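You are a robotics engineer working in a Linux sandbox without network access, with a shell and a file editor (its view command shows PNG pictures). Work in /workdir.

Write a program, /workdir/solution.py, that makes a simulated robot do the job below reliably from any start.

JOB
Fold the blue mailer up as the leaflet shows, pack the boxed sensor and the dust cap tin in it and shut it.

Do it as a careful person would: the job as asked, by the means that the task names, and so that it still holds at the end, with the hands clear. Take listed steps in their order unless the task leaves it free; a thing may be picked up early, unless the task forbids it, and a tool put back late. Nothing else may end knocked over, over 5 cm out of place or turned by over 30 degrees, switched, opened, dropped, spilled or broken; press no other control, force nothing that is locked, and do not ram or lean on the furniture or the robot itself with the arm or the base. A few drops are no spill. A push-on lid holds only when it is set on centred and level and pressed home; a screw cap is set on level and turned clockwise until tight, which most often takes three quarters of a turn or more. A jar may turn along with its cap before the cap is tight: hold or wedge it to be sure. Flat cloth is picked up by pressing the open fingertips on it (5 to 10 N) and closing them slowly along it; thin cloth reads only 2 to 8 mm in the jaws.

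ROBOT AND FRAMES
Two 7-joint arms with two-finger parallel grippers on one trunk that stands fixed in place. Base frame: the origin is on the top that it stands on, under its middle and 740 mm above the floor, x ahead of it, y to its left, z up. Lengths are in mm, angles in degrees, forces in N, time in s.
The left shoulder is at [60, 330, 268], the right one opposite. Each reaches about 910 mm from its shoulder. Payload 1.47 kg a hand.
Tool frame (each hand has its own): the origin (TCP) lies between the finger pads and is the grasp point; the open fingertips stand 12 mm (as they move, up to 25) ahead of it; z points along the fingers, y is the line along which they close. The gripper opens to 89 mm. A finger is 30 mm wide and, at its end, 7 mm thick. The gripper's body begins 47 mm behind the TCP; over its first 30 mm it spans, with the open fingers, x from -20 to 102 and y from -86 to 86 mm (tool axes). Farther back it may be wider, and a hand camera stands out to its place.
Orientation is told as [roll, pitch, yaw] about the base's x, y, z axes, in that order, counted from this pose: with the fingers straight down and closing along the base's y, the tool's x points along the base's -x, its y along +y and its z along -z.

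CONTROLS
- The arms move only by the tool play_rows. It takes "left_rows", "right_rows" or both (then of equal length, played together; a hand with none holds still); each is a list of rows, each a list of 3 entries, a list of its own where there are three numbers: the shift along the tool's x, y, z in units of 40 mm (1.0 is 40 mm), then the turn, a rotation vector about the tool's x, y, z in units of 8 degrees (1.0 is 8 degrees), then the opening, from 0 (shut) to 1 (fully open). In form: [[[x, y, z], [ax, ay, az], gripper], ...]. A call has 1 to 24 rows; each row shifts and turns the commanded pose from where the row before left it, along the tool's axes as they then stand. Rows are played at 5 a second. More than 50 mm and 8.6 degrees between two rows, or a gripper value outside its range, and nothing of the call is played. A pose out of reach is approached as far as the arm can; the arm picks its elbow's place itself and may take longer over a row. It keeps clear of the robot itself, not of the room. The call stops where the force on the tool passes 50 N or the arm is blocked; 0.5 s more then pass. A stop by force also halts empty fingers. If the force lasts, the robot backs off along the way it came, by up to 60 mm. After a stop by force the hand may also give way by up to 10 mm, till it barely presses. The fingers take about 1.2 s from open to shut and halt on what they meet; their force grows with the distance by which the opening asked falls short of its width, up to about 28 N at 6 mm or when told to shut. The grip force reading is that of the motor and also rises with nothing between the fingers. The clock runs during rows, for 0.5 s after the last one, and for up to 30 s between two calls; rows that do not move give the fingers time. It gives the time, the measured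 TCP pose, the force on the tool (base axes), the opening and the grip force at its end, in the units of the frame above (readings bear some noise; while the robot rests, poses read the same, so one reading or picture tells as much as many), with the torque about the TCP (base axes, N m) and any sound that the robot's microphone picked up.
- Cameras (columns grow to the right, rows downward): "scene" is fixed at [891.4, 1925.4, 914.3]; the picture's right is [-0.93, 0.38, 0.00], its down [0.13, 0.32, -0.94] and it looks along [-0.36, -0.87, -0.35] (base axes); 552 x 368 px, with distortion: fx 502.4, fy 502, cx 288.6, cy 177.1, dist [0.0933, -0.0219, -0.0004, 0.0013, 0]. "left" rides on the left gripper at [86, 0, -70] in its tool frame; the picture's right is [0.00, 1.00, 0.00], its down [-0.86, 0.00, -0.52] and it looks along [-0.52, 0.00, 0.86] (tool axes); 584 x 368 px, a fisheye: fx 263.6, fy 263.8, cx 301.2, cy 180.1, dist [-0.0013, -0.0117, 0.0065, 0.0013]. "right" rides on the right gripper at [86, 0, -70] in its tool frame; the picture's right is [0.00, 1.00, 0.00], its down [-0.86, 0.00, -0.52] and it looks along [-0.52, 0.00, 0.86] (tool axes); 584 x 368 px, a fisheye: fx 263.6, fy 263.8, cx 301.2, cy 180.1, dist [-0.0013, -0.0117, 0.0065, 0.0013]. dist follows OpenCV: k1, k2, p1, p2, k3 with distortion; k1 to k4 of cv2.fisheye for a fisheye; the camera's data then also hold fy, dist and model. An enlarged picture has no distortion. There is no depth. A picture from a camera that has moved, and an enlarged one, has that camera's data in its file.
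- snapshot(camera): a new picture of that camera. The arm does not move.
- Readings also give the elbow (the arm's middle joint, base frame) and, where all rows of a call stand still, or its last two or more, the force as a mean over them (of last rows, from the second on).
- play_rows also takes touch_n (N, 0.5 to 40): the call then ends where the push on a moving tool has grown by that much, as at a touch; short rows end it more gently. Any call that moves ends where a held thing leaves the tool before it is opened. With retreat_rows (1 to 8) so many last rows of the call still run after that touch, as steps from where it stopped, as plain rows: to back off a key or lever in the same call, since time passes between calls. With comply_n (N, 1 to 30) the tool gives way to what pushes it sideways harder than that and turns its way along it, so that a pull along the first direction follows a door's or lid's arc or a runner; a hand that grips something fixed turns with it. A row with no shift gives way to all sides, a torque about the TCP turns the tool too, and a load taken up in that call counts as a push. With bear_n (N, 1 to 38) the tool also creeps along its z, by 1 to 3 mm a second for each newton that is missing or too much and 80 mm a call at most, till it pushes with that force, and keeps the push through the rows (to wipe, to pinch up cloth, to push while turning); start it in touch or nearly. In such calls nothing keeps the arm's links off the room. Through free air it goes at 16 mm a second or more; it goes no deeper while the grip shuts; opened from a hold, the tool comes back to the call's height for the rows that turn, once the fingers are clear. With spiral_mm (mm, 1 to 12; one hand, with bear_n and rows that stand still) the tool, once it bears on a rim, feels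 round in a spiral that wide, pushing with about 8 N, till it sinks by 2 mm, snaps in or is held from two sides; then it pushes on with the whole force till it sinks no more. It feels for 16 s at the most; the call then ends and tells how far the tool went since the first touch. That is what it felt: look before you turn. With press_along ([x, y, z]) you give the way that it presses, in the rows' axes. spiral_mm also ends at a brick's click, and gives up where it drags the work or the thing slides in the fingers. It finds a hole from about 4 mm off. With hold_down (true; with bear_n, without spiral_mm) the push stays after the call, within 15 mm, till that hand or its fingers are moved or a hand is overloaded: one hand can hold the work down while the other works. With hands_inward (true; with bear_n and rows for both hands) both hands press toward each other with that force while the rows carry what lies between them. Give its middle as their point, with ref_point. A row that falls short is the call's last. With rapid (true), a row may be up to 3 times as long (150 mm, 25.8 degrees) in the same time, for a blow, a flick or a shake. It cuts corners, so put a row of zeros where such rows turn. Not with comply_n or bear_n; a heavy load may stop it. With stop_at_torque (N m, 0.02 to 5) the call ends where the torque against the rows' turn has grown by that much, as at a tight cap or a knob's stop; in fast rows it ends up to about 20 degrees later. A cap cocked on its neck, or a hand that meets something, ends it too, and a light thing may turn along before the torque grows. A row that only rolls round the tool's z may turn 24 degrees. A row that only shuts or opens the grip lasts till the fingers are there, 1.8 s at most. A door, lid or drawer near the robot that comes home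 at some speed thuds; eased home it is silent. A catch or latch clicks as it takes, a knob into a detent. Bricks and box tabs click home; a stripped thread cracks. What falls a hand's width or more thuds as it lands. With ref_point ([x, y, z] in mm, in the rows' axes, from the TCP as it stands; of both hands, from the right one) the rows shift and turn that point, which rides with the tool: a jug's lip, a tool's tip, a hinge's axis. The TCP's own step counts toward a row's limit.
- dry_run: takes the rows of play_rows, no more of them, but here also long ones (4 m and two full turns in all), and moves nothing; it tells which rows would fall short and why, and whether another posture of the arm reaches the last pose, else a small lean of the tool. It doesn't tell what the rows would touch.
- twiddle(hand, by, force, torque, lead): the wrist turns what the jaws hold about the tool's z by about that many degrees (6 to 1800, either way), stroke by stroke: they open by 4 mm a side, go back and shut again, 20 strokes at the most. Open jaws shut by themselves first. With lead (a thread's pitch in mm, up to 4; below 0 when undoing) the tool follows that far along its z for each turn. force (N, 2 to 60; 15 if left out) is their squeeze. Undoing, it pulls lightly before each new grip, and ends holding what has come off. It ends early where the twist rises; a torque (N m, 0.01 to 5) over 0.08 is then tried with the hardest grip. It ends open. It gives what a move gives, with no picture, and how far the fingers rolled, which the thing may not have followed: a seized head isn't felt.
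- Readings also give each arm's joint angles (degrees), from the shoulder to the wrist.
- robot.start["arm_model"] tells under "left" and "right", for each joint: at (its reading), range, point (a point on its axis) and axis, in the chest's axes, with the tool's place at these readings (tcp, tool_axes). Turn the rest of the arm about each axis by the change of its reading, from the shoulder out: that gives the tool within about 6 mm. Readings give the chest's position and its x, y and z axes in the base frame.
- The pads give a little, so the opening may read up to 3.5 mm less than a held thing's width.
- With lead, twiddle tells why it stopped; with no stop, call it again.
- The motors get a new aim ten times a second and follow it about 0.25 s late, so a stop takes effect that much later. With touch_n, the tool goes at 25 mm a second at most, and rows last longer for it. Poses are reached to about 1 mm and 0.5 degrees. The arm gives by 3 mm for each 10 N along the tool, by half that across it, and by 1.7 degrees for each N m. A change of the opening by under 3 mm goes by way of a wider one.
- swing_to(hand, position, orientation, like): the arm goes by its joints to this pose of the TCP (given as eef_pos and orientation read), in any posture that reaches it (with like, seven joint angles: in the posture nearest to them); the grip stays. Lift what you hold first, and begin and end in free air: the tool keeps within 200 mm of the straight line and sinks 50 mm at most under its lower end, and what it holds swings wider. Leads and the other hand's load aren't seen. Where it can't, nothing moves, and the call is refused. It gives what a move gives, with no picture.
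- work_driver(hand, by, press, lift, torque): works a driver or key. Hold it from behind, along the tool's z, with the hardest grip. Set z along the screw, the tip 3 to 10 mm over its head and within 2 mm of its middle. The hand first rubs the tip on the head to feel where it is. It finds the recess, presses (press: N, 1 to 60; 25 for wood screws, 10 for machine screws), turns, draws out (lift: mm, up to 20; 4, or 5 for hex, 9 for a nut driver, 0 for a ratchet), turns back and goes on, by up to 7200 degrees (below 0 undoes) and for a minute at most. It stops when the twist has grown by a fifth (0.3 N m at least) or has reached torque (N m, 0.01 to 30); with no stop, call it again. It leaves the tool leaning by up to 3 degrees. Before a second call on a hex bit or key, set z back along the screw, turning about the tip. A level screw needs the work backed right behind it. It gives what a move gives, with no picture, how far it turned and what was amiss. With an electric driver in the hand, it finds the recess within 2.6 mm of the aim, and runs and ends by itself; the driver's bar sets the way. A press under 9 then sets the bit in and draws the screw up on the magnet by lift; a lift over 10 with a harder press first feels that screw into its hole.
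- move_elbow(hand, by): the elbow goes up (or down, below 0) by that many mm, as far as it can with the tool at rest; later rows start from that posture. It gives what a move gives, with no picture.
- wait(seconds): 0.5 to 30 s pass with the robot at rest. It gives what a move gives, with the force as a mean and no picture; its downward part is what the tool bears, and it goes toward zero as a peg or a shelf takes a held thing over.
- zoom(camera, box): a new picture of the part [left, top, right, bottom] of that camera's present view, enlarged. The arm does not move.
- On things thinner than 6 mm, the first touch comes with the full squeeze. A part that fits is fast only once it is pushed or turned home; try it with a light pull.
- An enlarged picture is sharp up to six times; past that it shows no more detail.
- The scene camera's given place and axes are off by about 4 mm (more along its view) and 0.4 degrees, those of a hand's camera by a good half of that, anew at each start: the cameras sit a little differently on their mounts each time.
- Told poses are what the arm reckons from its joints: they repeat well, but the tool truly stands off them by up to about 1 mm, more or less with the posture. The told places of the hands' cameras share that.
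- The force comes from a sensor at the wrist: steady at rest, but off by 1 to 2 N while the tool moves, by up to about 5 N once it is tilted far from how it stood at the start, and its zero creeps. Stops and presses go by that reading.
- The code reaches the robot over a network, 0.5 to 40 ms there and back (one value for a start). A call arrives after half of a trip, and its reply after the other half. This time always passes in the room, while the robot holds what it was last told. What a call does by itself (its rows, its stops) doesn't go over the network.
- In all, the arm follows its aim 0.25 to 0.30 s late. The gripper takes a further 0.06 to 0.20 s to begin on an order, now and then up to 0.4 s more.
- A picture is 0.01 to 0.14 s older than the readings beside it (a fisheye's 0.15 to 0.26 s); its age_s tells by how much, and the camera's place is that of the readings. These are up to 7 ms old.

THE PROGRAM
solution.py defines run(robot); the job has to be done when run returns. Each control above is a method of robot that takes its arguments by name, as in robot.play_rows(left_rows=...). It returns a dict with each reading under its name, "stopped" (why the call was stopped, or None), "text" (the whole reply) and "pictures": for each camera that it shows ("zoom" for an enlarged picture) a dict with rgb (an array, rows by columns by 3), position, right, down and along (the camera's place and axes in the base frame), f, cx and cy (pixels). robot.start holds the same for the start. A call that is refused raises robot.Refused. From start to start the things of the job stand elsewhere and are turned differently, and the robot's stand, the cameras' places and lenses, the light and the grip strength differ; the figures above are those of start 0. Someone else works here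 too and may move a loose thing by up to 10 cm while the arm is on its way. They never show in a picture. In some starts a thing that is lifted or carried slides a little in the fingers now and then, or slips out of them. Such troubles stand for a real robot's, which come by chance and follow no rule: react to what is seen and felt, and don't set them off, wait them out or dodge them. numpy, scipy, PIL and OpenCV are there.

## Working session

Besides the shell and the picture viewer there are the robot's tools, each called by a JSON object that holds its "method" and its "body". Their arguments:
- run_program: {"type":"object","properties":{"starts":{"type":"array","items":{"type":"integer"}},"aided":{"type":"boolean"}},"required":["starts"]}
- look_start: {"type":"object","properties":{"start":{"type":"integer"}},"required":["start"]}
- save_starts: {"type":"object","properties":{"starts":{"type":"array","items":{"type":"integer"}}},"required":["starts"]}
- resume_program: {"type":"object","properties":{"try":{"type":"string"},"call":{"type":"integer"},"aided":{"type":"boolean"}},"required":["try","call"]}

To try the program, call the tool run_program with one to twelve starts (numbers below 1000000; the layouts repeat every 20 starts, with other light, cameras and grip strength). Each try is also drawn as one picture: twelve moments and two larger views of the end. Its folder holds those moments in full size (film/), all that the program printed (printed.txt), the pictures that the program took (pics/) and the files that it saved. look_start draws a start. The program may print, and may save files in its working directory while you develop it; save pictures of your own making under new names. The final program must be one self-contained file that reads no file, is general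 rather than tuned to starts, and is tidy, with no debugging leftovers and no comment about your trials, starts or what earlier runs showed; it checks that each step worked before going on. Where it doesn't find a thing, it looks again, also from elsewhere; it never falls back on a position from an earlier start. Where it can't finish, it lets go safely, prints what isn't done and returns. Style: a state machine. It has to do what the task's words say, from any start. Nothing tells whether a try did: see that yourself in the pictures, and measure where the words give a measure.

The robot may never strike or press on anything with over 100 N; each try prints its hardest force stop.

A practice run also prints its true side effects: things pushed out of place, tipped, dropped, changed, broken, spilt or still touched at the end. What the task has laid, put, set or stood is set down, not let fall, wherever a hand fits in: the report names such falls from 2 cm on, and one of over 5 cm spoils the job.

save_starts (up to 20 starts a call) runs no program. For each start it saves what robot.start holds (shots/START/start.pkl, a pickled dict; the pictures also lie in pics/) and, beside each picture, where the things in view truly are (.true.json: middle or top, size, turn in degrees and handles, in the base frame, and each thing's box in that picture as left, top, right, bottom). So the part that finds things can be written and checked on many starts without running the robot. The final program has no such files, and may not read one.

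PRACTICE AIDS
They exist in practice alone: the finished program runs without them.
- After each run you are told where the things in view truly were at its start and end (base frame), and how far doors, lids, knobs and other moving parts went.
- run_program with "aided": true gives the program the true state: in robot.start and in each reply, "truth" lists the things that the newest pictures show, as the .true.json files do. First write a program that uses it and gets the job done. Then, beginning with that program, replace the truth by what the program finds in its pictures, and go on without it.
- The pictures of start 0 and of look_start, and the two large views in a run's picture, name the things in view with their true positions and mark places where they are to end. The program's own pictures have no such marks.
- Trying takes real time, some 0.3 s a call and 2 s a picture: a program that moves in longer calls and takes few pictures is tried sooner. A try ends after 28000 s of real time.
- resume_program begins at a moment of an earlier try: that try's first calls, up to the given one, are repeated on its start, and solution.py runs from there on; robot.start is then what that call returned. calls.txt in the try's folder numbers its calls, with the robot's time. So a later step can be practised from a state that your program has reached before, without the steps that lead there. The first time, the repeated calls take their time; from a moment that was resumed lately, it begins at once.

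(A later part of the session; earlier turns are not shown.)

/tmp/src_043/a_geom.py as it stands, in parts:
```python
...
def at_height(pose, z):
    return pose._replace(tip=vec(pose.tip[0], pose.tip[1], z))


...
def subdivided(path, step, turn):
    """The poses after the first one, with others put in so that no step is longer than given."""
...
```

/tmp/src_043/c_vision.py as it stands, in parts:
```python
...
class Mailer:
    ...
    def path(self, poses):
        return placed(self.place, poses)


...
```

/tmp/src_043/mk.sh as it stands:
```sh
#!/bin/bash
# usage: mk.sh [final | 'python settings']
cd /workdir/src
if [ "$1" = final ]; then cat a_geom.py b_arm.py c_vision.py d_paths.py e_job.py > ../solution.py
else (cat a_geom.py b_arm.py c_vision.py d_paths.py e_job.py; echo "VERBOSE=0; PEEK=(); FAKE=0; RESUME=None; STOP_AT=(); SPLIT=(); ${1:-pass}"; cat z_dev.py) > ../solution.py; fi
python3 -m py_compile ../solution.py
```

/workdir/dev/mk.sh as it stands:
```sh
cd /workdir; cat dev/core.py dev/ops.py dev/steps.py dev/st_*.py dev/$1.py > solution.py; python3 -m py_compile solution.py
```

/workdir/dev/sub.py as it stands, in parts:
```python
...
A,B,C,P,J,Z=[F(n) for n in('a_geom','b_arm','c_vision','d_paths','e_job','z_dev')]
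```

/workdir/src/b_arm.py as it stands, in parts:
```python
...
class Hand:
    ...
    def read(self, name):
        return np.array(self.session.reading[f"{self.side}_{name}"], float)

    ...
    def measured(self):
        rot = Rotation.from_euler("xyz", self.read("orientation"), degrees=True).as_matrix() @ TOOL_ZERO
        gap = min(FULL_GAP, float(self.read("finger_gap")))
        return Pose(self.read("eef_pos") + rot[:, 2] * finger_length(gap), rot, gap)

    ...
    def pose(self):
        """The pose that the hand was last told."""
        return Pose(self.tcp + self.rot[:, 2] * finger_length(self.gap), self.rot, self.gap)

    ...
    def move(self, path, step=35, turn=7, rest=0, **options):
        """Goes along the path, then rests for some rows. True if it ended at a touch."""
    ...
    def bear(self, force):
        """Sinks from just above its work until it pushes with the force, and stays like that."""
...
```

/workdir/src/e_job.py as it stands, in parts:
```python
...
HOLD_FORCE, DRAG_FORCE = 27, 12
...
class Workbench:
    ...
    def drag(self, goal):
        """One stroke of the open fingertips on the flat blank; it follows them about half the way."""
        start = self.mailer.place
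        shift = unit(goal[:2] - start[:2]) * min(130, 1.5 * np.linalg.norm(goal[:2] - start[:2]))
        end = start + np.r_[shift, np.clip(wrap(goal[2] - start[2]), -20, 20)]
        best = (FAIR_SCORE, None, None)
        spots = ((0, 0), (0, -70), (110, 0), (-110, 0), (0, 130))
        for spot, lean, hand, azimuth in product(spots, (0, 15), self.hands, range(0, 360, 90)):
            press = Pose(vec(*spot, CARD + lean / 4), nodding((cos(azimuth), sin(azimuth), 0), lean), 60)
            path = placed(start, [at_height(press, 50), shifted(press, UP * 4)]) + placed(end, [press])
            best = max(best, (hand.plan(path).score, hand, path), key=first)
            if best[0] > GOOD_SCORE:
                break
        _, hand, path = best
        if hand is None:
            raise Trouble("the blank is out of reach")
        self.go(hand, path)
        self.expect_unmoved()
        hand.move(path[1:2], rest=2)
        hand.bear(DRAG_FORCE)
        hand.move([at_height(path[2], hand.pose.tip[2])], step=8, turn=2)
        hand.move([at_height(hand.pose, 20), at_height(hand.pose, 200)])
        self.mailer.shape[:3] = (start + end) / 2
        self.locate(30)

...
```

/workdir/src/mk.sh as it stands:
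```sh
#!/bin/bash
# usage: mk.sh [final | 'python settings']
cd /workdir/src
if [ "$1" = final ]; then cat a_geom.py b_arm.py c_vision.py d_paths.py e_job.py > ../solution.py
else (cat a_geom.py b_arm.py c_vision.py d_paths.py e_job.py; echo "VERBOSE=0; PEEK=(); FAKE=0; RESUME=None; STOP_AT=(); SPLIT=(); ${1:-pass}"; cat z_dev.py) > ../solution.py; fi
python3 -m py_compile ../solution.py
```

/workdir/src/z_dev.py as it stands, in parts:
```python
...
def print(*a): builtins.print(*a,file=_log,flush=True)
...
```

```bash
cd /workdir; sed -n 421,830p src/e_job.py
```

```text
            if np.linalg.norm(self.items[item.name][:2] - spot) < 15:
                continue
            way = [np.maximum(self.items[item.name][:2], (240, -np.inf)), spot]
            goals = [Goal(nodding(out, lean, camera), way, 32, 0)
                     for lean in (8, 22) for out in ((1, 0, 0), (0, 1, 0)) for camera in (1, -1)]
            hand, path = self.pick(item, goals)
            hand.move(path[:-2], step=30)
            if self.set_down(hand, item, *path[-3:]):
                self.items[item.name] = self.carried(item, path[0], path[-1])
            if not self.refine_item(item, self.snap([hand])[0]):
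                self.seek_item(item)
            if np.linalg.norm(self.items[item.name][:2] - spot) > 15:
                raise Trouble(f"the {item.name} did not get to its place")

    def plan_front_lift(self):
        """Which hand lifts the front wall and where, and how the other one holds the floor down."""
        best, edge = (-99,), to_base(self.mailer.place, FRONT * 150)
        hands = sorted(self.hands, key=lambda hand: np.linalg.norm(hand.arm.foot - edge))
        for lifter, x, camera in product(hands, (30, -30), (-1, 1)):
            path = self.mailer.path([at_front_edge(x, camera, 67, 60), at_front_edge(x, camera, 67, 0),
                                     at_front_edge(x, camera, 50, 36)] + front_scoop(x, camera)[0])
            plan = lifter.plan(path)
            if plan.score < FAIR_SCORE:
                continue
            home = to_local(self.mailer.place, lifter.other.arm.foot)
            leans = sorted((vec(cos(a), sin(a), 0) for a in (25, 60, 90, 120, 155)), key=lambda out: -out @ home)
            for out, holder_camera in product(leans[:3], (-1, 1)):
                press = pressing(x, 27, out, 40, holder_camera)
                hold = self.mailer.path([backed_off(press, 110), press])
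                score = min(plan.score, hands_gap(path, hold) + 20, lifter.other.plan(hold, plan.postures[::4]).score)
                best = max(best, (score, lifter, x, camera, press), key=first)
                if score > GOOD_SCORE:
                    return best
        return best

    def raise_front(self):
        """One hand holds the floor down; the other lifts the front wall by its edge and creases it."""
        self.locate()
        if self.mailer["front"] >= 32:
            return
        if self.retry:
            self.drag(LIFT_PLACE)
        for drags in range(10):
            score, *choice = self.plan_front_lift()
            if score > max(4, GOOD_SCORE - 3 * drags) and np.hypot(*(self.mailer.place - LIFT_PLACE)[:2]) < 190:
                break
            self.drag(LIFT_PLACE)
        else:
            raise Trouble("the front wall stays out of reach")
        lifter, x, camera, press = choice
        holder, (scoop, back) = lifter.other, front_scoop(x, camera)
        self.go(holder, self.mailer.path([backed_off(press, 110), press]))
        self.expect_unmoved()
        holder.move(self.mailer.path([backed_off(press, 110), shifted(press, UP * 4)]))
        holder.press_down(HOLD_FORCE, hold_down=True)
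        lifter.travel(self.mailer.path([at_front_edge(x, camera, 110, 90), at_front_edge(x, camera, 67, 0)] + scoop),
                      self.clear_height)
        self.look(4)
        for force in (16, 20, 24):
            if self.mailer["front"] > 7:
                break
            self.lift_front_edge(lifter, x, camera, force)
            lifter.move(self.mailer.path([shifted(scoop[0], UP * 40)]))
            self.mailer.expect("front", 10, 10)
            self.look(4)
        if self.mailer["front"] <= 7:
            raise Trouble("the front wall's edge does not come up")
        lifter.move(self.mailer.path(scoop[:2]), rest=1)
        lifter.move(self.mailer.path(scoop[2:]), step=12, rest=2)
        lifter.move(self.mailer.path(back))
        holder.move([shifted(holder.pose, UP * 15), shifted(backed_off(holder.pose, 120), UP * 50)])
        self.mailer.expect("front", 48, 15)
        self.locate()
        if self.mailer["front"] < 32:
            raise Trouble("the front wall did not take its crease")

    def lift_front_edge(self, hand, x, camera, force):
        """Presses a pad against the cut edge and lifts the wall by friction."""
        ahead = rot_z(self.mailer.place[2]) @ FRONT
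        above, beside, edge = self.mailer.path([at_front_edge(x, camera, reach, z)
                                                for reach, z in ((67, 8), (67, 0), (WALL, 0))])
        hand.move([above], rest=2)
        idle = hand.read("force")
        for sink in (0.5, 1.5, 2.5, 3.5):
            hand.move([shifted(beside, -UP * sink)], step=5, rest=2)
            if (hand.read("force") - idle)[2] > 1.5:
                break
        depth, felt = 0, 0
        for attempt in range(4):
            depth += 0.55 * (force - felt) + (1.5 if attempt and felt < 1.5 else 0)
            hand.move([shifted(edge, -ahead * depth - UP * sink)], step=5, rest=2)
            felt = (hand.read("force") - idle) @ ahead
            if abs(felt - force) < 0.15 * force + 0.7 or depth > 22:
                break
        give = (hand.measured.tip - hand.pose.tip) @ ahead
        hand.move(self.mailer.path([at_front_edge(x, camera, WALL * cos(a) - depth + give * (1 - cos(a)),
                                                  (WALL - 0.4 * give) * sin(a) + min(2, a / 4) - 0.3)
                                    for a in range(5, 36, 5)]), step=8, rest=2)
        hand.move([shifted(hand.pose, ahead * 30)], step=10)

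    def set_front(self):
        """Bends the front wall far past upright and keeps it there, so that it stays up."""
        self.bring_to(WALL_STATION)
        grip = self.hold.grip
        self.move_hold([pinching(grip, a) for a in range(97, 147, 7)])
        self.session.wait(11)
        self.move_hold([pinching(grip, a) for a in range(139, 89, -7)])
        self.front_rest = 85
        self.mailer.expect_all({"front ear+": (-7, 5), "front ear-": (-7, 5)})
        if self.hold.hand.measured.gap < 1.2:
            raise Trouble("the front wall slipped out of the fingers")

    def raise_back(self):
        """A finger levers the back wall up by the lid, and then creases it from behind."""
        lever = self.bring_to(WALL_STATION)
        holder, angle = lever.other, self.mailer["back"]
        behind, push, back = map(self.mailer.path, back_wall_push())
        rise = self.mailer.path([under_lid(a) for a in range(40, 131, 10)])
        if angle < 30:
            self.start_back(lever, holder, rise[:6] + behind)
        else:
            self.let_go()
            self.go(lever, (rise[:6] if angle < 58 else []) + behind)
        flap = leaning((198, 0, CARD + 5), (1, 0, 0), 8, -1, 0)
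        holder.travel(self.mailer.path([at_height(flap, 60), flap]), 110 if angle < 30 else self.clear_height)
        holder.move(self.mailer.path([flap]), rest=2)
        holder.bear(HOLD_FORCE)
        if angle < 58:
            self.mailer.expect("back", 65, 15)
            lever.move(rise, step=15, rest=10)
            lever.move(rise[:0:-1])
        lever.move(behind)
        self.mailer.expect_all({"back": (85, 10), "lid": (3, 6), "back ear+": (-8, 8), "back ear-": (-8, 8)})
        lever.move(push, step=15)
        lever.press_down(18, rows=10)
        self.session.wait(25 if self.retry else 12)
        lever.move(back, step=30)
        lever.move([behind[1], shifted(behind[0], rot_z(self.mailer.place[2]) @ vec(-120, 60, 80))])
        holder.move([shifted(holder.pose, UP * 20), at_height(holder.pose, 130)])
        self.locate()
        if self.mailer["back"] < 76:
            raise Trouble("the back wall does not stay up")

    def start_back(self, lever, holder, later):
        """The holder tips the blank so that a finger gets under the lid, which is lifted part of the way."""
        grip = self.hold.grip
        entry = self.mailer.path([under_lid(0, -150), under_lid(0)])
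        lift = self.mailer.path([under_lid(a) for a in range(10, 71, 10)])
        self.go(lever, entry + lift[:3] + later)
        tipping = [heeled(grip, 80, 17 * t, 11 * t, vec(60, 271, 0)) for t in (0, 0.3, 0.6, 1)]
        self.move_hold(tipping)
        lever.move(entry[1:], rest=1)
        self.move_hold(tipping[2::-1])
        holder.grip(24, rest=0)
        self.hold = None
        self.mailer.expect_all({"front": (84, 6), "back": (15, 15)})
        floor = Pose(vec(0, 10, 8), upright((-1, 0, 0)), 0)
        holder.move(self.mailer.path([Pose(vec(grip.x, -66, 72), floor.rot, 24), shifted(floor, (-10, -25, 64)), floor]),
                    rest=2)
        holder.bear(HOLD_FORCE)
        lever.move(lift, step=9, rest=2)
        lever.move(lift[-3:1:-1])
        self.mailer.expect("back", 35, 10)
        holder.move([shifted(holder.pose, UP * 20)])

    def fold_ears(self, side):
        hand, sign = self.bring_to(SIDE_STATIONS[side]), suffix(side)
        paths = {"back ear" + sign: ear_path(side, 1), "front ear" + sign: ear_path(side, -1)}
        todo = [ear for ear in paths if self.mailer[ear] < 70]
        whole = [pose for ear in todo for part in paths[ear] for pose in part]
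        self.go(hand, self.mailer.path(whole + sum(side_wall_paths(side), [])))
        for ear in todo:
            fold, back = map(self.mailer.path, paths[ear])
            hand.move(fold[:2])
            hand.move(fold[2:], step=15)
            self.session.wait(4)
            hand.move(back, step=25)
            self.mailer.expect(ear, 90, 15)
        self.locate(3)
        if min(self.mailer[ear] for ear in paths) < 60:
            raise Trouble("an ear still stands out")

    def raise_side(self, hand, side):
        """The holder tips the blank so that a finger gets under the side flap, which is then raised."""
        entry, rise, roll, tuck = map(self.mailer.path, side_wall_paths(side))
        self.approach(hand, entry + rise + roll + tuck)
        grip, other_flat = self.hold.grip, self.mailer["outer" + suffix(-side)] < 45
        if other_flat:
            behind, nudge = map(self.mailer.path, back_wall_nudge(side))
            hand.move(behind)
            hand.move(nudge, step=12, rest=5)
            hand.move(behind[::-1], step=25)
            self.mailer.expect("back", 86, 4)
        hand.move(entry[:2])
        roll_by, pivot = (7, 216) if other_flat else (6, 90)
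        self.move_hold([heeled(grip, 90, -side * roll_by, 0, vec(-side * pivot, 0, 0))])
        hand.move(entry[2:])
        self.move_hold([pinching(grip)])
        hand.move(rise, step=20)
        hand.move(roll, step=10, rest=3)

    def lock_side(self, side):
        """Raises a side wall, rolls its inner half over the ears and presses its tabs into the floor."""
        hand, sign = self.bring_to(SIDE_STATIONS[side]), suffix(side)
        flat, sprung, locked = ({crease + sign: (angle, slack) for crease, angle in zip(SIDE_CREASES, angles)}
                                for angles, slack in (((3, 0, 0), 3), ((45, 52, 35), 15), ((90, 91, 88), 3)))
        tuck = self.mailer.path(side_wall_paths(side)[-1])
        if self.mailer["outer" + sign] < 25:
            self.raise_side(hand, side)
        else:
            regain = self.mailer.path(regain_path(side, max(35, self.mailer["outer" + sign])))
            self.go(hand, regain + tuck)
            hand.move(regain, step=12)
            del tuck[0]
        self.mailer.expect_all(sprung)
        if hand.move(tuck, step=5, touch_n=14):
            raise Trouble("the side wall's inner half does not go down")
        clicked = self.seat_tabs(hand, side)
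        self.mailer.expect_all(locked)
        if not clicked:
            self.decide([flat, sprung, locked])
        if self.mailer["outer" + sign] < 82:
            raise Trouble("the side wall's tabs do not hold")
        self.mailer.expect_all({"front ear" + sign: (90, 0), "back ear" + sign: (90, 0)})
        self.front_rest = 89

    def seat_tabs(self, hand, side):
        """Squeezes the two halves of the wall together and presses on its top. True if both tabs click."""
        clicks = self.session.clicks
        for lean in (8, 12, 16):
            for pose in self.mailer.path(squeeze_path(side, lean)):
                hand.move([pose], step=3, turn=1.5, rest=2)
            if hand.measured.gap < 13:
                hand.press_down(15, rows=8)
                break
        hand.grip(36, rest=1)
        hand.move([at_height(hand.pose, 80)])
        top = self.mailer.path([astride(side, 79, 80, 0)])[0]
        hand.move([top], rest=2)
        for force in (18, 28):
            hand.move([at_height(top, 68)])
            hand.press_down(force, rows=8)
            hand.move([at_height(top, 90)])
            hand.take_readings()
            if self.session.clicks - clicks >= 2:
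                break
        hand.move([at_height(top, 130)])
        return self.session.clicks - clicks >= 2

    def pack(self, item, spot, rot):
        """Sets the item down on the mailer's floor. Gives the hand that did it."""
        self.let_go()
        self.locate()
        way = to_base(self.mailer.place, [(np.sign(self.in_mailer(item)[0]) * 170, -35, 0), (*spot, 0)])
        hand, path = self.pick(item, [Goal(rot_z(self.mailer.place[2]) @ rot, way[:, :2], 76, CARD)])
        hand.move(path[:2], step=30)
        before = self.mailer.place
        self.look(4)
        above, down, free = self.mailer.path([Pose(to_local(before, p.tip), rot_z(-before[2]) @ p.rot, p.gap)
                                              for p in path[-3:]])
        if self.set_down(hand, item, above, down, free):
            self.items[item.name] = self.carried(item, path[0], down)
        return hand

    def look_inside(self, hand, item):
        """Measures the item from above the open mailer; raises Trouble if it is not in there."""
        x = self.in_mailer(item)[0] if self.is_inside(item) else 0
        self.approach(hand, self.mailer.path([Pose(vec(x, 0, 150), nodding(FRONT, 8), 78)]))
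        self.look(4)
        view = self.views[self.hands.index(hand)]
        if not self.refine_item(item, view):
            self.seek_item(item)
            self.refine_item(item, view)
        if not self.is_inside(item):
            raise Trouble(f"the {item.name} is not in the mailer")

    def pack_sensor(self):
        """The sensor is set down where the fingers fit beside it, and then pushed toward the -x wall."""
        rot = nodding(FRONT, 8)
        hand = self.free_hand() if self.is_inside(SENSOR) else self.pack(SENSOR, (-17, 0), rot)
        for _ in range(3):
            self.look_inside(hand, SENSOR)
            x = self.in_mailer(SENSOR)[0]
            if x < SENSOR_SPOT[0] + 4:
                return
            start, end = x + 43, SENSOR_SPOT[0] + 39
            path = self.mailer.path([Pose(vec(x, 0, z), rot, 0) for x, z in
                                     ((start, 100), (start, 11), (end, 11), (end + 8, 11), (end + 8, 100))])
            hand.move(path[:1], rest=2)
            hand.move(path[1:2])
            hand.move(path[2:3], step=8)
            hand.move(path[3:])
            self.items[SENSOR.name] = np.r_[to_base(self.mailer.place, (*SENSOR_SPOT, 0))[:2], self.items[SENSOR.name][2]]
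        raise Trouble("the boxed sensor does not slide to its place")

    def pack_tin(self):
        if not self.is_inside(TIN):
            self.look_inside(self.pack(TIN, TIN_SPOT, nodding((1, -1, 0), 8)), TIN)

    def fold_wing(self, side):
        wing = "wing" + suffix(side)
        if self.mailer[wing] >= 85:
            return
        hand = self.bring_to(LID_STATIONS[side])
        fold, back = map(self.mailer.path, wing_path(side))
        self.approach(hand, fold + back)
        hand.move(fold[:2])
        hand.move(fold[2:-1], step=12)
        hand.move(fold[-1:], rest=3)
        self.session.wait(5)
        hand.move(back, step=20)
        self.mailer.expect_all({wing: (93, 10), "back": (90, 3)})

    def fold_tuck(self):
        if self.mailer["tuck"] >= 35:
            return
        hand = self.bring_to(LID_STATIONS[-1])
        fold, back = map(self.mailer.path, tuck_path(-1))
        self.go(hand, fold + back + self.mailer.path(sum(wing_path(-1), [])))
        hand.move(fold[:2])
        hand.move(fold[2:3], rest=2)
        if hand.measured.gap < 1.2:
            raise Trouble("the tuck flap is not between the fingers")
        hand.move(fold[3:], rest=4)
        hand.move(back)
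        self.mailer.expect_all({"tuck": (55, 10), "lid": (0, 5)})

    def check_flaps(self):
        """Gives the state that folds a flap again if that one would not go into the box."""
        hand = self.hold.hand if self.hold else self.left
        self.stand_back(hand.other)
        self.let_go()
        self.inspect(hand=hand)
        for crease, least, state in (("wing+", 85, "fold the right wing"), ("tuck", 35, "fold the tuck flap"),
                                     ("wing-", 85, "fold the left wing")):
            if self.mailer[crease] < least:
                return state
        return None

    def measure_lid(self):
        """Looks from both sides, and takes the position of the lid that explains the views best."""
        for hand in self.hands:
            self.stand_back(hand)
        self.decide([{"lid": (lid, 10), "tuck": (tuck, 10 if lid < 60 else 0)}
                     for lid, tuck in ((90, 90), (72, 100), (45, 65), (20, 65), (0, 55))], moved=20)
        self.inspect()

    def shut(self):
        hand, lid = self.left, self.mailer["lid"]
        catch, swing, home = shut_paths(max(0, lid) if lid < 60 else 0)
        path = catch + swing if lid < 60 else [shifted(home[1], UP * 30)]
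        above = at_height(path[0], self.clear_height)
        self.go(hand, self.mailer.path([above] + path + home))
        self.locate(4)
        hand.move(self.mailer.path([above] + path[:2]))
        if lid >= 60 or not hand.move(self.mailer.path(path[2:] + home[:2]), step=10, touch_n=14):
            hand.move(self.mailer.path(home[2:]), step=10, touch_n=20)
            self.session.wait(15)
        hand.move([shifted(hand.pose, UP * 10)], step=3)
        hand.move([shifted(hand.pose, UP * 120)])
        self.measure_lid()
        if self.mailer["lid"] < 86:
            raise Trouble("the lid does not stay shut")
        for hand in self.hands:
            self.stand_back(hand)


# Each state: the step that does it, that step's arguments, and the state that follows unless the
# step names another. A state whose step is in trouble is entered again.
STATES = {
    "find the things": (Job.survey, (), "make room"),
    "make room": (Job.clear_table, (), "raise the front wall"),
    "raise the front wall": (Job.raise_front, (), "set the front wall"),
    "set the front wall": (Job.set_front, (), "raise the back wall"),
    "raise the back wall": (Job.raise_back, (), "fold the left ears"),
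    "fold the left ears": (Job.fold_ears, (-1,), "lock the left wall"),
    "lock the left wall": (Job.lock_side, (-1,), "fold the right ears"),
    "fold the right ears": (Job.fold_ears, (1,), "lock the right wall"),
    "lock the right wall": (Job.lock_side, (1,), "pack the sensor"),
    "pack the sensor": (Job.pack_sensor, (), "pack the tin"),
    "pack the tin": (Job.pack_tin, (), "fold the right wing"),
    "fold the right wing": (Job.fold_wing, (1,), "fold the tuck flap"),
    "fold the tuck flap": (Job.fold_tuck, (), "fold the left wing"),
    "fold the left wing": (Job.fold_wing, (-1,), "check the flaps"),
    "check the flaps": (Job.check_flaps, (), "shut the lid"),
    "shut the lid": (Job.shut, (), None),
}
TRIES = 3


def work(job, state):
    entries = Counter()
    while state:
        entries[state] += 1
        if entries[state] > TRIES:
            job.withdraw()
            print("Not done: " + ", ".join(list(STATES)[list(STATES).index(state):]) + ".")
            return
        step, arguments, following = STATES[state]
        job.retry = entries[state] - 1
        try:
            state = step(job, *arguments) or following
        except (Trouble, job.session.robot.Refused) as trouble:
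            print(f"Could not {state}: {trouble}.")
            job.withdraw()
    print("The mailer is folded, packed and shut.")


def run(robot):
    work(Job(robot), "find the things")
```

```bash
cd /workdir; ls runs | tail -20; cat dev/brief.sh dev/log.sh; cat runs/048*/log.txt | cut -c1-220 | head -60; cat runs/048*/calls.txt | tail -12 | cut -c1-400
```

```text
042_start13
043_start14
043_start15
043_start17
043_start2
043_start4
043_start5
043_start9
044_start9
045_start11
045_start14
045_start2
045_start5
045_start6
045_start7
045_start8
045_start9
046_start2
047_start2
048_start14
#!/bin/bash
# usage: brief.sh 040
cd /workdir; for d in runs/$1_*; do echo "#### $d"; awk '/^==/{st=$0; next} /^  L[0-9]/{next} /^  item/{next} /heard/{next} /held thing left/{next} {if(st!=""){print st; st=""}; print}' $d/log.txt | cut -c1-${2:-200}; done
#!/bin/bash
cd /workdir; d=$(ls -d runs/* | tail -${1:-1} | head -1); echo $d; cat $d/log.txt | cut -c1-260
== raise the front wall call65 t88.8 real140
  L1 t90 [147. 165.  59.] err[1.6 0.4 0.1] ag0.96 o14626 d0.5 
  L2 t99 [145. 164.  59.] err[0.5 2.1 0.3] ag0.97 o114266 d0.3 
   <move(path[1:2], rest=2) F[ 0.  0. -0.] O[-0.  0.  0.] g60 z11> t100 [147. 163.  59.] 
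   <bear(DRAG_FORCE) F[ 2.  4. 11.] O[-0.  0. -0.] g61 z6> t104  
    STOP 105.7 stopped in row 7 (left hand): the force on the tool passed its limit a raise_front/drag
Could not raise the front wall: the left hand was stopped: stopped in row 7 (left hand): the force on the tool passed its limit at 50 N (the readings are from after the stop); the commanded pose is now the measured one.
Not done: raise the front wall, set the front wall, raise the back wall, fold the left ears, lock the left wall, fold the right ears, lock the right wall, pack the sensor, pack the tin, fold the right wing, fold the tuck
end t 111.0 real 187
75 98.8 s snapshot
76 100.5 s play_rows
77 100.5 s snapshot
78 101.6 s play_rows
79 102.8 s play_rows
80 103.9 s play_rows
81 103.9 s snapshot
82 105.7 s play_rows
83 107.0 s play_rows
84 108.4 s play_rows
85 109.7 s play_rows
86 111.0 s play_rows
```

```bash
cd /workdir; sed -n 1,70p runs/045_start14/log.txt | cut -c1-200; echo ------; sed -n 1,60p runs/045_start6/log.txt | cut -c1-200
```

```text
== find the things call0 t0.0 real0
  L1 t36 [147. 164.  59.] err[1.1 0.4 0.3] ag0.94 o151821 d0.2 
== make room call23 t35.9 real62
  item boxed sensor [ 189. -191.  148.] share0.73 err[0.4 0.8] z10.0 tilt0 
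  item boxed sensor [ 190. -133.  151.] share0.72 err[-0.5  1.2] z10.0 tilt0 
  item boxed sensor [ 191. -133.  150.] share0.72 err[0.2 1.2] z10.0 tilt0 
  item boxed sensor [ 298. -279.  180.] share0.72 err[-0.1  0.8] z10.0 tilt0 
  item dust cap tin [99. 10.  0.] share0.82 err[-0.2  0.9] z12.0 tilt0 in box [-157.5  -37. ]
  item dust cap tin [ 288. -372.    0.] share0.82 err[0.6 0.6] z9.0 tilt0 
== raise the front wall call65 t88.8 real163
  L2 t90 [148. 164.  59.] err[1.6 0.3 0.1] ag0.96 o14594 d0.5 
  L3 t98 [145. 165.  59.] err[0.6 2.3 0.3] ag0.97 o113623 d0.3 
    STOP 101.8 stopped in row 3 (left hand): the force on the tool passed its limit a raise_front/drag
Could not raise the front wall: the left hand was stopped: stopped in row 3 (left hand): the force on the tool passed its limit at 50 N (the readings are from after the stop); the commanded pose is no
== raise the front wall call80 t104.4 real196
  L4 t105 [149. 162.  60.] err[-0.1  2.3  0.1] ag0.95 o64179 d0.3 
  L5 t109 [149. 162.  60.] err[0.3 2.  0.1] ag0.93 o115025 d0.3 
    STOP 113.0 stopped in row 3 (left hand): the force on the tool passed its limit a raise_front/drag
Could not raise the front wall: the left hand was stopped: stopped in row 3 (left hand): the force on the tool passed its limit at 50 N (the readings are from after the stop); the commanded pose is no
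== raise the front wall call93 t115.7 real223
  L6 t117 [157. 157.  61.] err[0.5 2.6 0. ] ag0.94 o67329 d0.3 
  L7 t122 [159. 157.  61.] err[ 2.1  0.7 -0.1] ag0.96 o109536 d0.5 
    STOP 126.1 stopped in row 3 (left hand): the held thing left the tool; the comman raise_front/drag
    STOP 129.6 stopped in row 3 (left hand): the held thing left the tool; the comman raise_front/drag
  L8 t132 [209. 109.  69.] err[1.2 0.6 0.6] ag0.98 o49527 d0.4 
  L9 t142 [210. 110.  69.] err[ 2.1 -0.7  0.8] ag0.97 o101297 d0.3 
  L10 t156 [210. 112.  69.] err[2.1 1.2 0.5] ag0.86 o164200 d0.5 
    STOP 161.5 stopped in row 5 (right hand): the force on the tool passed its limit  raise_front/lift_front_edge
Could not raise the front wall: the left hand was stopped: stopped in row 5 (right hand): the force on the tool passed its limit at 50 N (the readings are from after the stop); the commanded pose is n
    REACH 166.6 withdraw ["right hand out of reach, approached as far as the arm can: row 4 (row 4: the arm would meet the robot's body; short by 5.0 mm and 0.0 degrees)"] [array([ 74.,  -0.,  12., 14
    REACH 173.6 withdraw ["right hand out of reach, approached as far as the arm can: row 3 (row 3: the arm would meet the robot's body; short by 32.0 mm and 0.0 degrees)"] [array([ 25., -27.,  65., 1
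Not done: raise the front wall, set the front wall, raise the back wall, fold the left ears, lock the left wall, fold the right ears, lock the right wall, pack the sensor, pack the tin, fold the right
end t 173.6 real 342
------
== find the things call0 t0.0 real0
  L1 t39 [211. 130.  90.] err[-0.2  0.   0.3] ag0.98 o194880 d0.2 
== make room call23 t38.8 real61
  item dust cap tin [ 300. -200.    0.] share0.84 err[-1.8 -1.1] z9.0 tilt0 
  item dust cap tin [ 260. -238.    0.] share0.85 err[-0.9 -0.6] z9.0 tilt0 
  item dust cap tin [ 261. -237.    0.] share0.83 err[-0.1 -0.2] z9.0 tilt0 
  item dust cap tin [ 288. -372.    0.] share0.85 err[-1.  -0.6] z9.0 tilt0 
  item boxed sensor [316. -61.  67.] share0.78 err[-0.6 -0.8] z10.0 tilt0 
  item boxed sensor [ 298. -280.    0.] share0.77 err[-0.1  0. ] z10.0 tilt0 
== raise the front wall call66 t92.5 real149
  L2 t94 [211. 130.  90.] err[-0.4  0.2  0.3] ag0.98 o24235 d0.4 
  L3 t100 [211. 129.  90.] err[-0.6  0.5  0.3] ag0.98 o97776 d0.3 
  L4 t112 [212. 132.  90.] err[ 0.5 -1.3  0.3] ag0.66 o160935 d0.5 
    STOP 118.3 stopped in row 6 (right hand): the force on the tool passed its limit  raise_front/lift_front_edge
Could not raise the front wall: the left hand was stopped: stopped in row 6 (right hand): the force on the tool passed its limit at 50 N (the readings are from after the stop); the commanded pose is n
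== raise the front wall call92 t123.5 real217
  L5 t125 [208. 131.  90.] err[-0.9  0.  -0.1] ag0.81 o138781 d0.4 
  L6 t137 [209. 132.  90.] err[-0.1 -0.7  0. ] ag0.98 o117152 d0.3 
    STOP 141.2 stopped in row 3 (left hand): the force on the tool passed its limit a raise_front/drag
Could not raise the front wall: the left hand was stopped: stopped in row 3 (left hand): the force on the tool passed its limit at 50 N (the readings are from after the stop); the commanded pose is no
== raise the front wall call108 t143.9 real251
  L7 t145 [214. 127.  90.] err[ 0.1 -1.2  0.1] ag0.98 o93587 d0.3 
  L8 t153 [213. 127.  90.] err[-0.2 -0.3  0.2] ag0.95 o120557 d0.4 
    STOP 157.2 stopped in row 3 (left hand): the held thing left the tool; the comman raise_front/drag
  L9 t162 [248.  78.  94.] err[-0.5 -0.6 -0.3] ag0.98 o57916 d0.4 
  L10 t172 [246.  77.  94.] err[-1.1  0.9 -0.4] ag0.97 o100716 d0.3 
  L11 t185 [248.  80.  94.] err[ 0.5 -1.4 -0.5] ag0.76 o163300 d0.5 
    l t192.0 F[ 32.   2. -11.] gap48.8 raise_front/lift_front_edge
  L12 t200 [247.  79.  93.] err[-0.5  0.  -0.5] ag0.83 o154084 d0.5 
    STOP 205.7 stopped in row 6 (right hand): the force on the tool passed its limit  raise_front/lift_front_edge
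Could not raise the front wall: the left hand was stopped: stopped in row 6 (right hand): the force on the tool passed its limit at 50 N (the readings are from after the stop); the commanded pose is n
    REACH 210.9 withdraw ["right hand out of reach, approached as far as the arm can: row 4 (row 4: the arm would meet the robot's body; short by 20.0 mm and 0.0 degrees)"] [array([ 88.,   0.,  -2., 1
    REACH 215.5 withdraw ["right hand out of reach, approached as far as the arm can: row 1 (row 1: the arm would meet the robot's body; short by 23.0 mm and 0.0 degrees)"] [array([ 88.,   0.,  -2., 1
Not done: raise the front wall, set the front wall, raise the back wall, fold the left ears, lock the left wall, fold the right ears, lock the right wall, pack the sensor, pack the tin, fold the right
end t 215.5 real 392
```

```bash
cd /workdir; cat dev/sub.py; cat > /tmp/e.py <<'EOF'
exec(open('/workdir/dev/sub.py').read())
J("""        hand.move([at_height(path[2], hand.pose.tip[2])], step=8, turn=2)
""","""        for pose in subdivided([hand.pose, at_height(path[2], hand.pose.tip[2])], 6, 2)[:12]:
            hand.move([pose], step=8, turn=2, rest=2)
            print(hand.pose.tip, hand.measured.tip, hand.posture, hand.read("torque"), hand.rot[:,2]*100, hand.rot[:,1]*100)
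        raise SystemExit
""")
EOF
cp src/e_job.py /tmp/e_job.keep; python3 /tmp/e.py; src/mk.sh 'TRIES=1; VERBOSE=0; PEEK=("drag",); RESUME=[("045_start14",65)]; STOP_AT=("set the front wall",)'; cp /tmp/e_job.keep src/e_job.py
```

```text
class F:
    def __init__(s,n): s.p='/workdir/src/'+n+'.py'; s.s=open(s.p).read()
    def __call__(s,a,b,n=1):
        assert s.s.count(a)>=1,a
        assert n==0 or s.s.count(a)==n,(a,s.s.count(a))
        s.s=s.s.replace(a,b); open(s.p,'w').write(s.s)
    def between(s,a,b,new):
        i=s.s.index(a); j=s.s.index(b,i); s.s=s.s[:i]+new+s.s[j:]; open(s.p,'w').write(s.s)
A,B,C,P,J,Z=[F(n) for n in('a_geom','b_arm','c_vision','d_paths','e_job','z_dev')]
```

{"method": "resume_program", "body": {"try": "045_start14", "call": 65, "aided": true}}

```text
start 14: the program ran to its end; ended at 119 s after 41 calls; force stops 0; side effects: mailer is still touched; picture: runs/049_start14/film.png
truly, at the start (base frame, mm): blue mailer middle [147.0, 163.0, 2.0], turned 59.0 degrees; boxed sensor middle [189.0, -192.0, 10.0], turned 147.0 degrees; blue mailer inside top [144.0, 165.0, 3.0], turned 59.0 degrees; dust cap tin middle [99.0, 9.0, 12.0], turned 115.0 degrees; blue mailer front wall middle [219.0, 121.0, 2.0], turned to 0.0 degrees (shut 90.0, open 0.0); blue mailer right front ear middle [274.0, 214.0, 2.0], turned to -0.0 degrees (shut 90.0, open 0.0); blue mailer right inner wall middle [243.0, 323.0, 2.0], turned to 0.0 degrees (shut 90.0, open 0.0); blue mailer left front ear middle [163.0, 28.0, 2.0], turned to -0.0 degrees (shut 90.0, open 0.0); blue mailer right wall top middle [226.0, 295.0, 2.0], turned to 0.0 degrees (shut 90.0, open 0.0); blue mailer right outer wall middle [208.0, 266.0, 2.0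], turned to -0.0 degrees (shut 90.0, open 0.0); blue mailer right back ear middle [132.0, 299.0, 2.0], turned to 0.0 degrees (shut 90.0, open 0.0); blue mailer left outer wall middle [86.0, 61.0, 2.0], turned to -0.0 degrees (shut 90.0, open 0.0); blue mailer left wall top middle [69.0, 32.0, 2.0], turned to 0.0 degrees (shut 90.0, open 0.0); blue mailer left inner wall middle [52.0, 4.0, 2.0], turned to 0.0 degrees (shut 90.0, open 0.0)
truly, at the end (base frame, mm): blue mailer middle [191.0, 133.0, 2.0], turned 63.0 degrees; boxed sensor middle [298.0, -280.0, 10.0], turned 180.0 degrees; blue mailer inside top [187.0, 135.0, 3.0], turned 63.0 degrees; dust cap tin middle [287.0, -373.0, 9.0], turned 117.0 degrees; blue mailer front wall middle [265.0, 95.0, 2.0], turned to 0.3 degrees (shut 90.0, open 0.0); blue mailer back wall middle [115.0, 171.0, 2.0], turned to -0.0 degrees (shut 90.0, open 0.0); blue mailer left outer wall middle [137.0, 27.0, 2.0], turned to 0.2 degrees (shut 90.0, open 0.0); blue mailer left front ear middle [216.0, -1.0, 2.0], turned to 0.0 degrees (shut 90.0, open 0.0); blue mailer right outer wall middle [244.0, 239.0, 2.0], turned to 0.0 degrees (shut 90.0, open 0.0); blue mailer right front ear middle [313.0, 193.0, 2.0], turned to 0.0 degrees (shut 90.0, open 0.0); blue mailer left back ear middle [68.0, 73.0, 2.0], turned to 0.3 degrees (shut 90.0, open 0.0); blue mailer left wall top middle [122.0, -4.0, 2.0], turned to 0.0 degrees (shut 90.0, open 0.0); blue mailer right back ear middle [165.0, 267.0, 2.0], turned to 0.0 degrees (shut 90.0, open 0.0); blue mailer right wall top middle [259.0, 270.0, 2.0], turned to -0.0 degrees (shut 90.0, open 0.0); blue mailer left inner wall middle [107.0, -34.0, 2.0], turned to -0.0 degrees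 (shut 90.0, open 0.0); blue mailer lid middle [42.0, 207.0, 2.0], turned to -0.0 degrees (shut 90.0, open 0.0)
truly, parts that move: blue mailer front wall turns from 90 (shut) to 0 (open) degrees: 0 at the start, 0 to 0.3 on the way, 0.3 at the end; blue mailer right front ear turns from 90 (shut) to 0 (open) degrees: -0 at the start, -0 to -0 on the way, 0 at the end; blue mailer right inner wall turns from 90 (shut) to 0 (open) degrees: 0 at the start, 0 to 0 on the way, 0 at the end; blue mailer left front ear turns from 90 (shut) to 0 (open) degrees: -0 at the start, -0 to -0 on the way, 0 at the end; blue mailer right wall top turns from 90 (shut) to 0 (open) degrees: 0 at the start, 0 to 0 on the way, -0 at the end; blue mailer right outer wall turns from 90 (shut) to 0 (open) degrees: -0 at the start, -0 to 0.2 on the way, 0 at the end; blue mailer right back ear turns from 90 (shut) to 0 (open) degrees: 0 at the start, 0 to 0 on the way, 0 at the end; blue mailer left outer wall turns from 90 (shut) to 0 (open) degrees: -0 at the start, -0 to 0.2 on the way, 0.2 at the end
```

```bash
cd /workdir; sh dev/log.sh 1
```

```text
runs/049_start14
== raise the front wall call65 t88.8 real0
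  L1 t90 [148. 165.  59.] err[1.8 0.1 0.1] ag0.96 o14625 d0.5 
  L2 t99 [146. 165.  59.] err[1.  2.  0.3] ag0.96 o113824 d0.3 
   <move(path[1:2], rest=2) F[ 1. -0. -0.] O[-0.  0. -0.] g60 z11> t100 [147. 163.  59.] 
   <bear(DRAG_FORCE) F[ 1.  4. 10.] O[0. 0. 0.] g61 z6> t104  
   <move([pose], step=8, turn=2,  F[ 2.  4. 11.] O[-0.  0. -0.] g61 z6> t105 [151. 161.  59.] 
[152.6 161.    3.1] [152.1 159.7   6.1] [[ 19.4 -19.7  42.6 170.4  31.1  42.3   2.2]] [ 0. -0.  0.] [-22.4  12.9 -96.6] [-50.  -86.6   0. ]
   <move([pose], step=8, turn=2,  F[ 1.  4. 11.] O[ 0. -0. -0.] g61 z6> t106 [155. 158.  60.] 
[157.3 157.4   3.1] [157.3 156.1   5.7] [[ 18.  -18.2  42.8 169.4  29.9  41.8   3.2]] [-0. -0.  0.] [-22.6  12.6 -96.6] [-48.6 -87.4   0. ]
   <move([pose], step=8, turn=2,  F[ 0.  4. 11.] O[-0.  0. -0.] g61 z6> t107 [158. 155.  60.] 
[162.  153.9   3.1] [161.9 152.6   5.6] [[ 16.7 -16.6  42.6 168.4  28.9  41.4   3.7]] [0. 0. 0.] [-22.8  12.2 -96.6] [-47.2 -88.1  -0. ]
   <move([pose], step=8, turn=2,  F[ 0.  5. 11.] O[ 0.  0. -0.] g61 z6> t108 [161. 152.  61.] 
[166.7 150.3   3.1] [166.  148.8   5.7] [[ 15.6 -15.4  42.8 167.5  28.   41.1   4.8]] [-0.  0.  0.] [-23.   11.9 -96.6] [-45.8 -88.9   0. ]
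   <move([pose], step=8, turn=2,  F[ 1.  5. 12.] O[ 0. -0. -0.] g61 z5> t110 [165. 150.  61.] 
[171.4 146.8   3.1] [170.3 145.8   5.5] [[ 14.5 -14.1  42.9 166.5  26.7  40.7   5.9]] [0. 0. 0.] [-23.2  11.5 -96.6] [-44.4 -89.6   0. ]
    STOP 110.7 stopped in row 3 (left hand): the held thing left the tool; the comman raise_front/drag
   <move([pose], step=8, turn=2,  F[-1.  2.  9.] O[ 0. -0. -0.] g61 z6> t111 [169. 147.  61.] 
[176.2 143.2   3.1] [176.3 141.7   5.8] [[ 13.6 -13.   42.8 165.7  26.   40.2   6.7]] [-0.2  0.   0. ] [-23.4  11.1 -96.6] [-43.  -90.3   0. ]
   <move([pose], step=8, turn=2,  F[ 0.  5. 11.] O[-0.  0. -0.] g61 z5> t113 [172. 146.  62.] 
[180.9 139.6   3.1] [180.3 139.4   5.4] [[ 12.5 -11.8  43.2 164.8  24.4  39.9   8.4]] [-0.  0. -0.] [-23.5  10.8 -96.6] [-41.5 -91.    0. ]
   <move([pose], step=8, turn=2,  F[ 1.  4. 11.] O[ 0.  0. -0.] g61 z5> t114 [176. 144.  62.] 
[185.6 136.1   3.1] [185.7 136.1   5.3] [[ 11.5 -10.5  43.2 163.9  23.1  39.6   9.7]] [-0.   0.1  0. ] [-23.7  10.4 -96.6] [-40.1 -91.6   0. ]
   <move([pose], step=8, turn=2,  F[ 1.  5. 10.] O[-0.  0. -0.] g61 z5> t115 [180. 141.  63.] 
[190.3 132.5   3.1] [190.3 133.1   5.1] [[ 10.6  -9.3  43.3 163.   21.9  39.3  11.5]] [0. 0. 0.] [-23.9  10.  -96.6] [-38.6 -92.2   0. ]
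   <move([pose], step=8, turn=2,  F[0. 4. 9.] O[-0.  0. -0.] g61 z5> t116 [183. 139.  63.] 
[195.  129.    3.1] [194.9 129.3   5. ] [[  9.9  -8.   43.4 162.   20.5  39.   12.7]] [0. 0. 0.] [-24.    9.6 -96.6] [-37.2 -92.8   0. ]
   <move([pose], step=8, turn=2,  F[0. 3. 9.] O[ 0.  0. -0.] g61 z5> t118 [187. 136.  63.] 
[199.8 125.4   3.1] [200.  125.8   5. ] [[  9.2  -6.9  43.1 161.1  20.   38.7  13.2]] [0. 0. 0.] [-24.2   9.2 -96.6] [-35.7 -93.4   0. ]
   <move([pose], step=8, turn=2,  F[1. 3. 8.] O[0. 0. 0.] g61 z5> t119 [191. 133.  63.] 
[204.5 121.9   3.1] [203.9 122.1   4.8] [[  8.5  -5.6  43.1 160.2  18.7  38.5  15.1]] [0. 0. 0.] [-24.3   8.9 -96.6] [-34.2 -94.    0. ]
end t 118.9 real 96
```

```bash
cd /workdir; cat > /tmp/e.py <<'EOF'
exec(open('/workdir/dev/sub.py').read())
J("""        hand.bear(DRAG_FORCE)
        hand.move([at_height(path[2], hand.pose.tip[2])], step=8, turn=2)
""","""        idle = hand.read("force")[2]
        for pose in subdivided(path[1:], 25, 6):
            hand.bear(DRAG_FORCE - (hand.read("force")[2] - idle))
            if hand.move([at_height(pose, hand.pose.tip[2])], step=3, turn=1, rest=2, touch_n=14):
                break
""")
J("it follows them about half the way.","it follows them most of the way.")
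J("min(130, 1.5 * np.linalg.norm","min(130, 1.3 * np.linalg.norm")
J("self.mailer.shape[:3] = (start + end) / 2","self.mailer.shape[:3] = start + 0.75 * (end - start) * np.linalg.norm((hand.pose.tip - path[1].tip)[:2]) / 130")
J("start + 0.75 * (end - start) * np.linalg.norm((hand.pose.tip - path[1].tip)[:2]) / 130","start + 0.75 * np.r_[(hand.pose.tip - path[1].tip)[:2], end[2] - start[2]]")
EOF
python3 /tmp/e.py; grep -n "^==" runs/045_start7/log.txt; awk '/== fold the left ears/{p=1} p' runs/045_start7/log.txt | cut -c1-230 | head -40; src/mk.sh 'TRIES=1; PEEK=("lock_side","raise_side","seat_tabs"); SPLIT=("roll, step","tuck, step"); RESUME=[("045_start7",224)]; STOP_AT=("fold the right ears",)'
```

```text
1:== find the things call0 t0.0 real0
3:== make room call23 t42.0 real66
8:== raise the front wall call53 t85.9 real141
12:== raise the front wall call73 t108.8 real190
21:== set the front wall call127 t180.3 real342
25:== raise the back wall call148 t220.1 real446
31:== fold the left ears call189 t291.5 real592
36:== lock the left wall call224 t360.0 real719
42:== lock the left wall call258 t419.7 real848
47:== lock the left wall call285 t456.1 real911
== fold the left ears call189 t291.5 real592
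  L18 t293 [272. 111. 182.] err[-1.1 -0.2  0.5] ag0.95 o47686 d0.4 
  L19 t305 [272. 111. 182.] err[-1.3 -0.3  0.2] ag0.92 o67218 d0.3 fe--0/-8
  L20 t332 [260.  30. 469.] err[-2.2 -1.4 -0.6] ag0.84 o78687 d0.4 f92/90 b84/81 fe--4/-8
  L21 t360 [258.  30. 469.] err[-2.2  0.5 -0.5] ag0.73 o126940 d0.3 b83/77 fe-91/92 be-90/86
== lock the left wall call224 t360.0 real719
    REACH 364.9 lock_side/raise_side ["right hand out of reach, approached as far as the arm can: row 10 (row 10: the arm would meet the robot's body; short by 5.0 mm and 0.0 degrees)"] [array([ -8., -47.,  20., 177.,  64.,  81., 
  L22 t411 [259.  30. 469.] err[-2.3 -0.  -1.3] ag0.42 o115325 d0.4 b85/80 fe-91/90 t-0/33 i-0/71 w-0/3
  L23 t411 [259.  30. 469.] err[-1.8 -0.3 -1.1] ag0.73 o124680 d0.4 be+-14 o-52 t-53/33 i-53/71
  L24 t411 [260.  26. 469.] err[-6.   0.5 -0.9] ag0.35 o117941 d0.8 be+-8 o-90 t-91/33 i-88/71
Could not lock the left wall: the side wall's tabs do not hold.
== lock the left wall call258 t419.7 real848
  L25 t421 [259.  32. 469.] err[-1.6 -0.7 -0.7] ag0.68 o86683 d0.5 f93/86 fe+-2/-8 be+-13/-12 o-53 t-52/33 i-51/71
  L26 t433 [260.  31. 469.] err[-2.8 -1.6 -0.5] ag0.83 o68065 d0.4 l1/12 fe+-7/-8 o-62
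  L27 t442 [259.  30. 469.] err[-2.7 -0.8 -0.6] ag0.66 o76762 d0.5 f91/90 o-66 t-48 i-46/71
Could not lock the left wall: the side wall's inner half does not go down.
== lock the left wall call285 t456.1 real911
  L28 t457 [254.  37. 469.] err[-0.8 -0.4 -0.9] ag0.71 o92983 d0.3 f85/86 l4/9 o-53/52 t-62/32 i-41/71
  L29 t466 [254.  35. 469.] err[-3.1  0.1 -1.2] ag0.69 o64479 d0.4 b86/83 l-2/9
  L30 t475 [261.  31. 469.] err[-2.7 -0.9 -0.5] ag0.76 o76329 d0.4 f90/90 o-60 t-58
  L31 t508 [260.  30. 469.] err[-3.1 -0.1 -0.7] ag0.40 o114278 d0.4 o-3 t-0/33 i-0/72
  L32 t508 [260.  30. 469.] err[-2.9 -0.4 -0.6] ag0.67 o123666 d0.3 o-54 t-64/33 i-42/72
  L33 t508 [260.  30. 469.] err[-3.1 -0.2 -0.7] ag0.49 o117588 d0.4 o-90 t-91/33 i-88/72
Could not lock the left wall: the side wall's tabs do not hold.
Not done: lock the left wall, fold the right ears, lock the right wall, pack the sensor, pack the tin, fold the right wing, fold the tuck flap, fold the left wing, check the flaps, shut the lid.
end t 522.7 real 1082
```

{"method": "resume_program", "body": {"try": "045_start7", "call": 224, "aided": true}}

```text
start 7: the program ran to its end; ended at 429 s after 73 calls; force stops 0; side effects: none; picture: runs/050_start7/film.png
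truly, at the start (base frame, mm): blue mailer middle [326.0, 239.0, 2.0], turned 129.0 degrees; boxed sensor middle [319.0, -157.0, 10.0], turned 97.0 degrees; blue mailer inside top [322.0, 236.0, 3.0], turned 129.0 degrees; dust cap tin middle [347.0, 10.0, 9.0], turned -101.0 degrees; blue mailer right front ear middle [322.0, 375.0, 2.0], turned to -0.0 degrees (shut 90.0, open 0.0); blue mailer front wall middle [391.0, 291.0, 2.0], turned to 0.0 degrees (shut 90.0, open 0.0); blue mailer left inner wall middle [442.0, 94.0, 2.0], turned to 0.0 degrees (shut 90.0, open 0.0); blue mailer right outer wall middle [251.0, 332.0, 2.0], turned to -0.0 degrees (shut 90.0, open 0.0); blue mailer right wall top middle [230.0, 358.0, 2.0], turned to 0.0 degrees (shut 90.0, open 0.0); blue mailer left front ear middle [458.0, 206.0, 2.0], turned to -0.0 degrees (shut 90.0, open 0.0); blue mailer left wall top middle [421.0, 120.0, 2.0], turned to -0.0 degrees (shut 90.0, open 0.0); blue mailer right inner wall middle [209.0, 384.0, 2.0], turned to 0.0 degrees (shut 90.0, open 0.0); blue mailer left back ear middle [329.0, 103.0, 2.0], turned to 0.0 degrees (shut 90.0, open 0.0); blue mailer left outer wall middle [400.0, 146.0, 2.0], turned to -0.0 degrees (shut 90.0, open 0.0); blue mailer left lid wing middle [258.0, 57.0, 2.0], turned to 0.0 degrees (shut 90.0, open 0.0); blue mailer right back ear middle [193.0, 272.0, 2.0], turned to 0.0 degrees (shut 90.0, open 0.0)
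truly, at the end (base frame, mm): blue mailer middle [258.0, 33.0, 2.0], turned 110.0 degrees; boxed sensor middle [295.0, -280.0, 10.0], turned 0.0 degrees; blue mailer inside top [255.0, 31.0, 3.0], turned 110.0 degrees; dust cap tin middle [289.0, -372.0, 9.0], turned -98.0 degrees; blue mailer right front ear middle [277.0, 154.0, 30.0], turned to -7.7 degrees (shut 90.0, open 0.0); blue mailer tuck flap middle [199.0, 12.0, 192.0], turned to -0.2 degrees (shut 90.0, open 0.0); blue mailer right lid wing middle [163.0, 104.0, 114.0], turned to -6.3 degrees (shut 90.0, open 0.0); blue mailer front wall middle [310.0, 51.0, 32.0], turned to 86.5 degrees (shut 90.0, open 0.0); blue mailer left lid wing middle [233.0, -82.0, 114.0], turned to 4.8 degrees (shut 90.0, open 0.0); blue mailer lid middle [198.0, 11.0, 113.0], turned to 11.4 degrees (shut 90.0, open 0.0); blue mailer right outer wall middle [218.0, 145.0, 2.0], turned to 0.8 degrees (shut 90.0, open 0.0); blue mailer left inner wall middle [292.0, -61.0, 68.0], turned to 71.6 degrees (shut 90.0, open 0.0); blue mailer right wall top middle [207.0, 177.0, 2.0], turned to 1.1 degrees (shut 90.0, open 0.0); blue mailer right inner wall middle [196.0, 208.0, 4.0], turned to 1.2 degrees (shut 90.0, open 0.0); blue mailer right back ear middle [162.0, 113.0, 29.0], turned to -11.8 degrees (shut 90.0, open 0.0); blue mailer left front ear middle [317.0, -37.0, 32.0], turned to 89.7 degrees (shut 90.0, open 0.0)
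truly, parts that move: blue mailer right front ear turns from 90 (shut) to 0 (open) degrees: -0 at the start, -19.6 to -0 on the way, -7.7 at the end; blue mailer front wall turns from 90 (shut) to 0 (open) degrees: 0 at the start, 0 to 145 on the way, 86.5 at the end; blue mailer left inner wall turns from 90 (shut) to 0 (open) degrees: 0 at the start, 0 to 123 on the way, 71.6 at the end; blue mailer right outer wall turns from 90 (shut) to 0 (open) degrees: -0 at the start, -0 to 3.7 on the way, 0.8 at the end; blue mailer right wall top turns from 90 (shut) to 0 (open) degrees: 0 at the start, -0.6 to 1.5 on the way, 1.1 at the end; blue mailer left front ear turns from 90 (shut) to 0 (open) degrees: -0 at the start, -19.6 to 159.7 on the way, 89.7 at the end; blue mailer left wall top turns from 90 (shut) to 0 (open) degrees: -0 at the start, -0 to 67.1 on the way, 33.2 at the end; blue mailer right inner wall turns from 90 (shut) to 0 (open) degrees: 0 at the start, 0 to 1.2 on the way, 1.2 at the end
```

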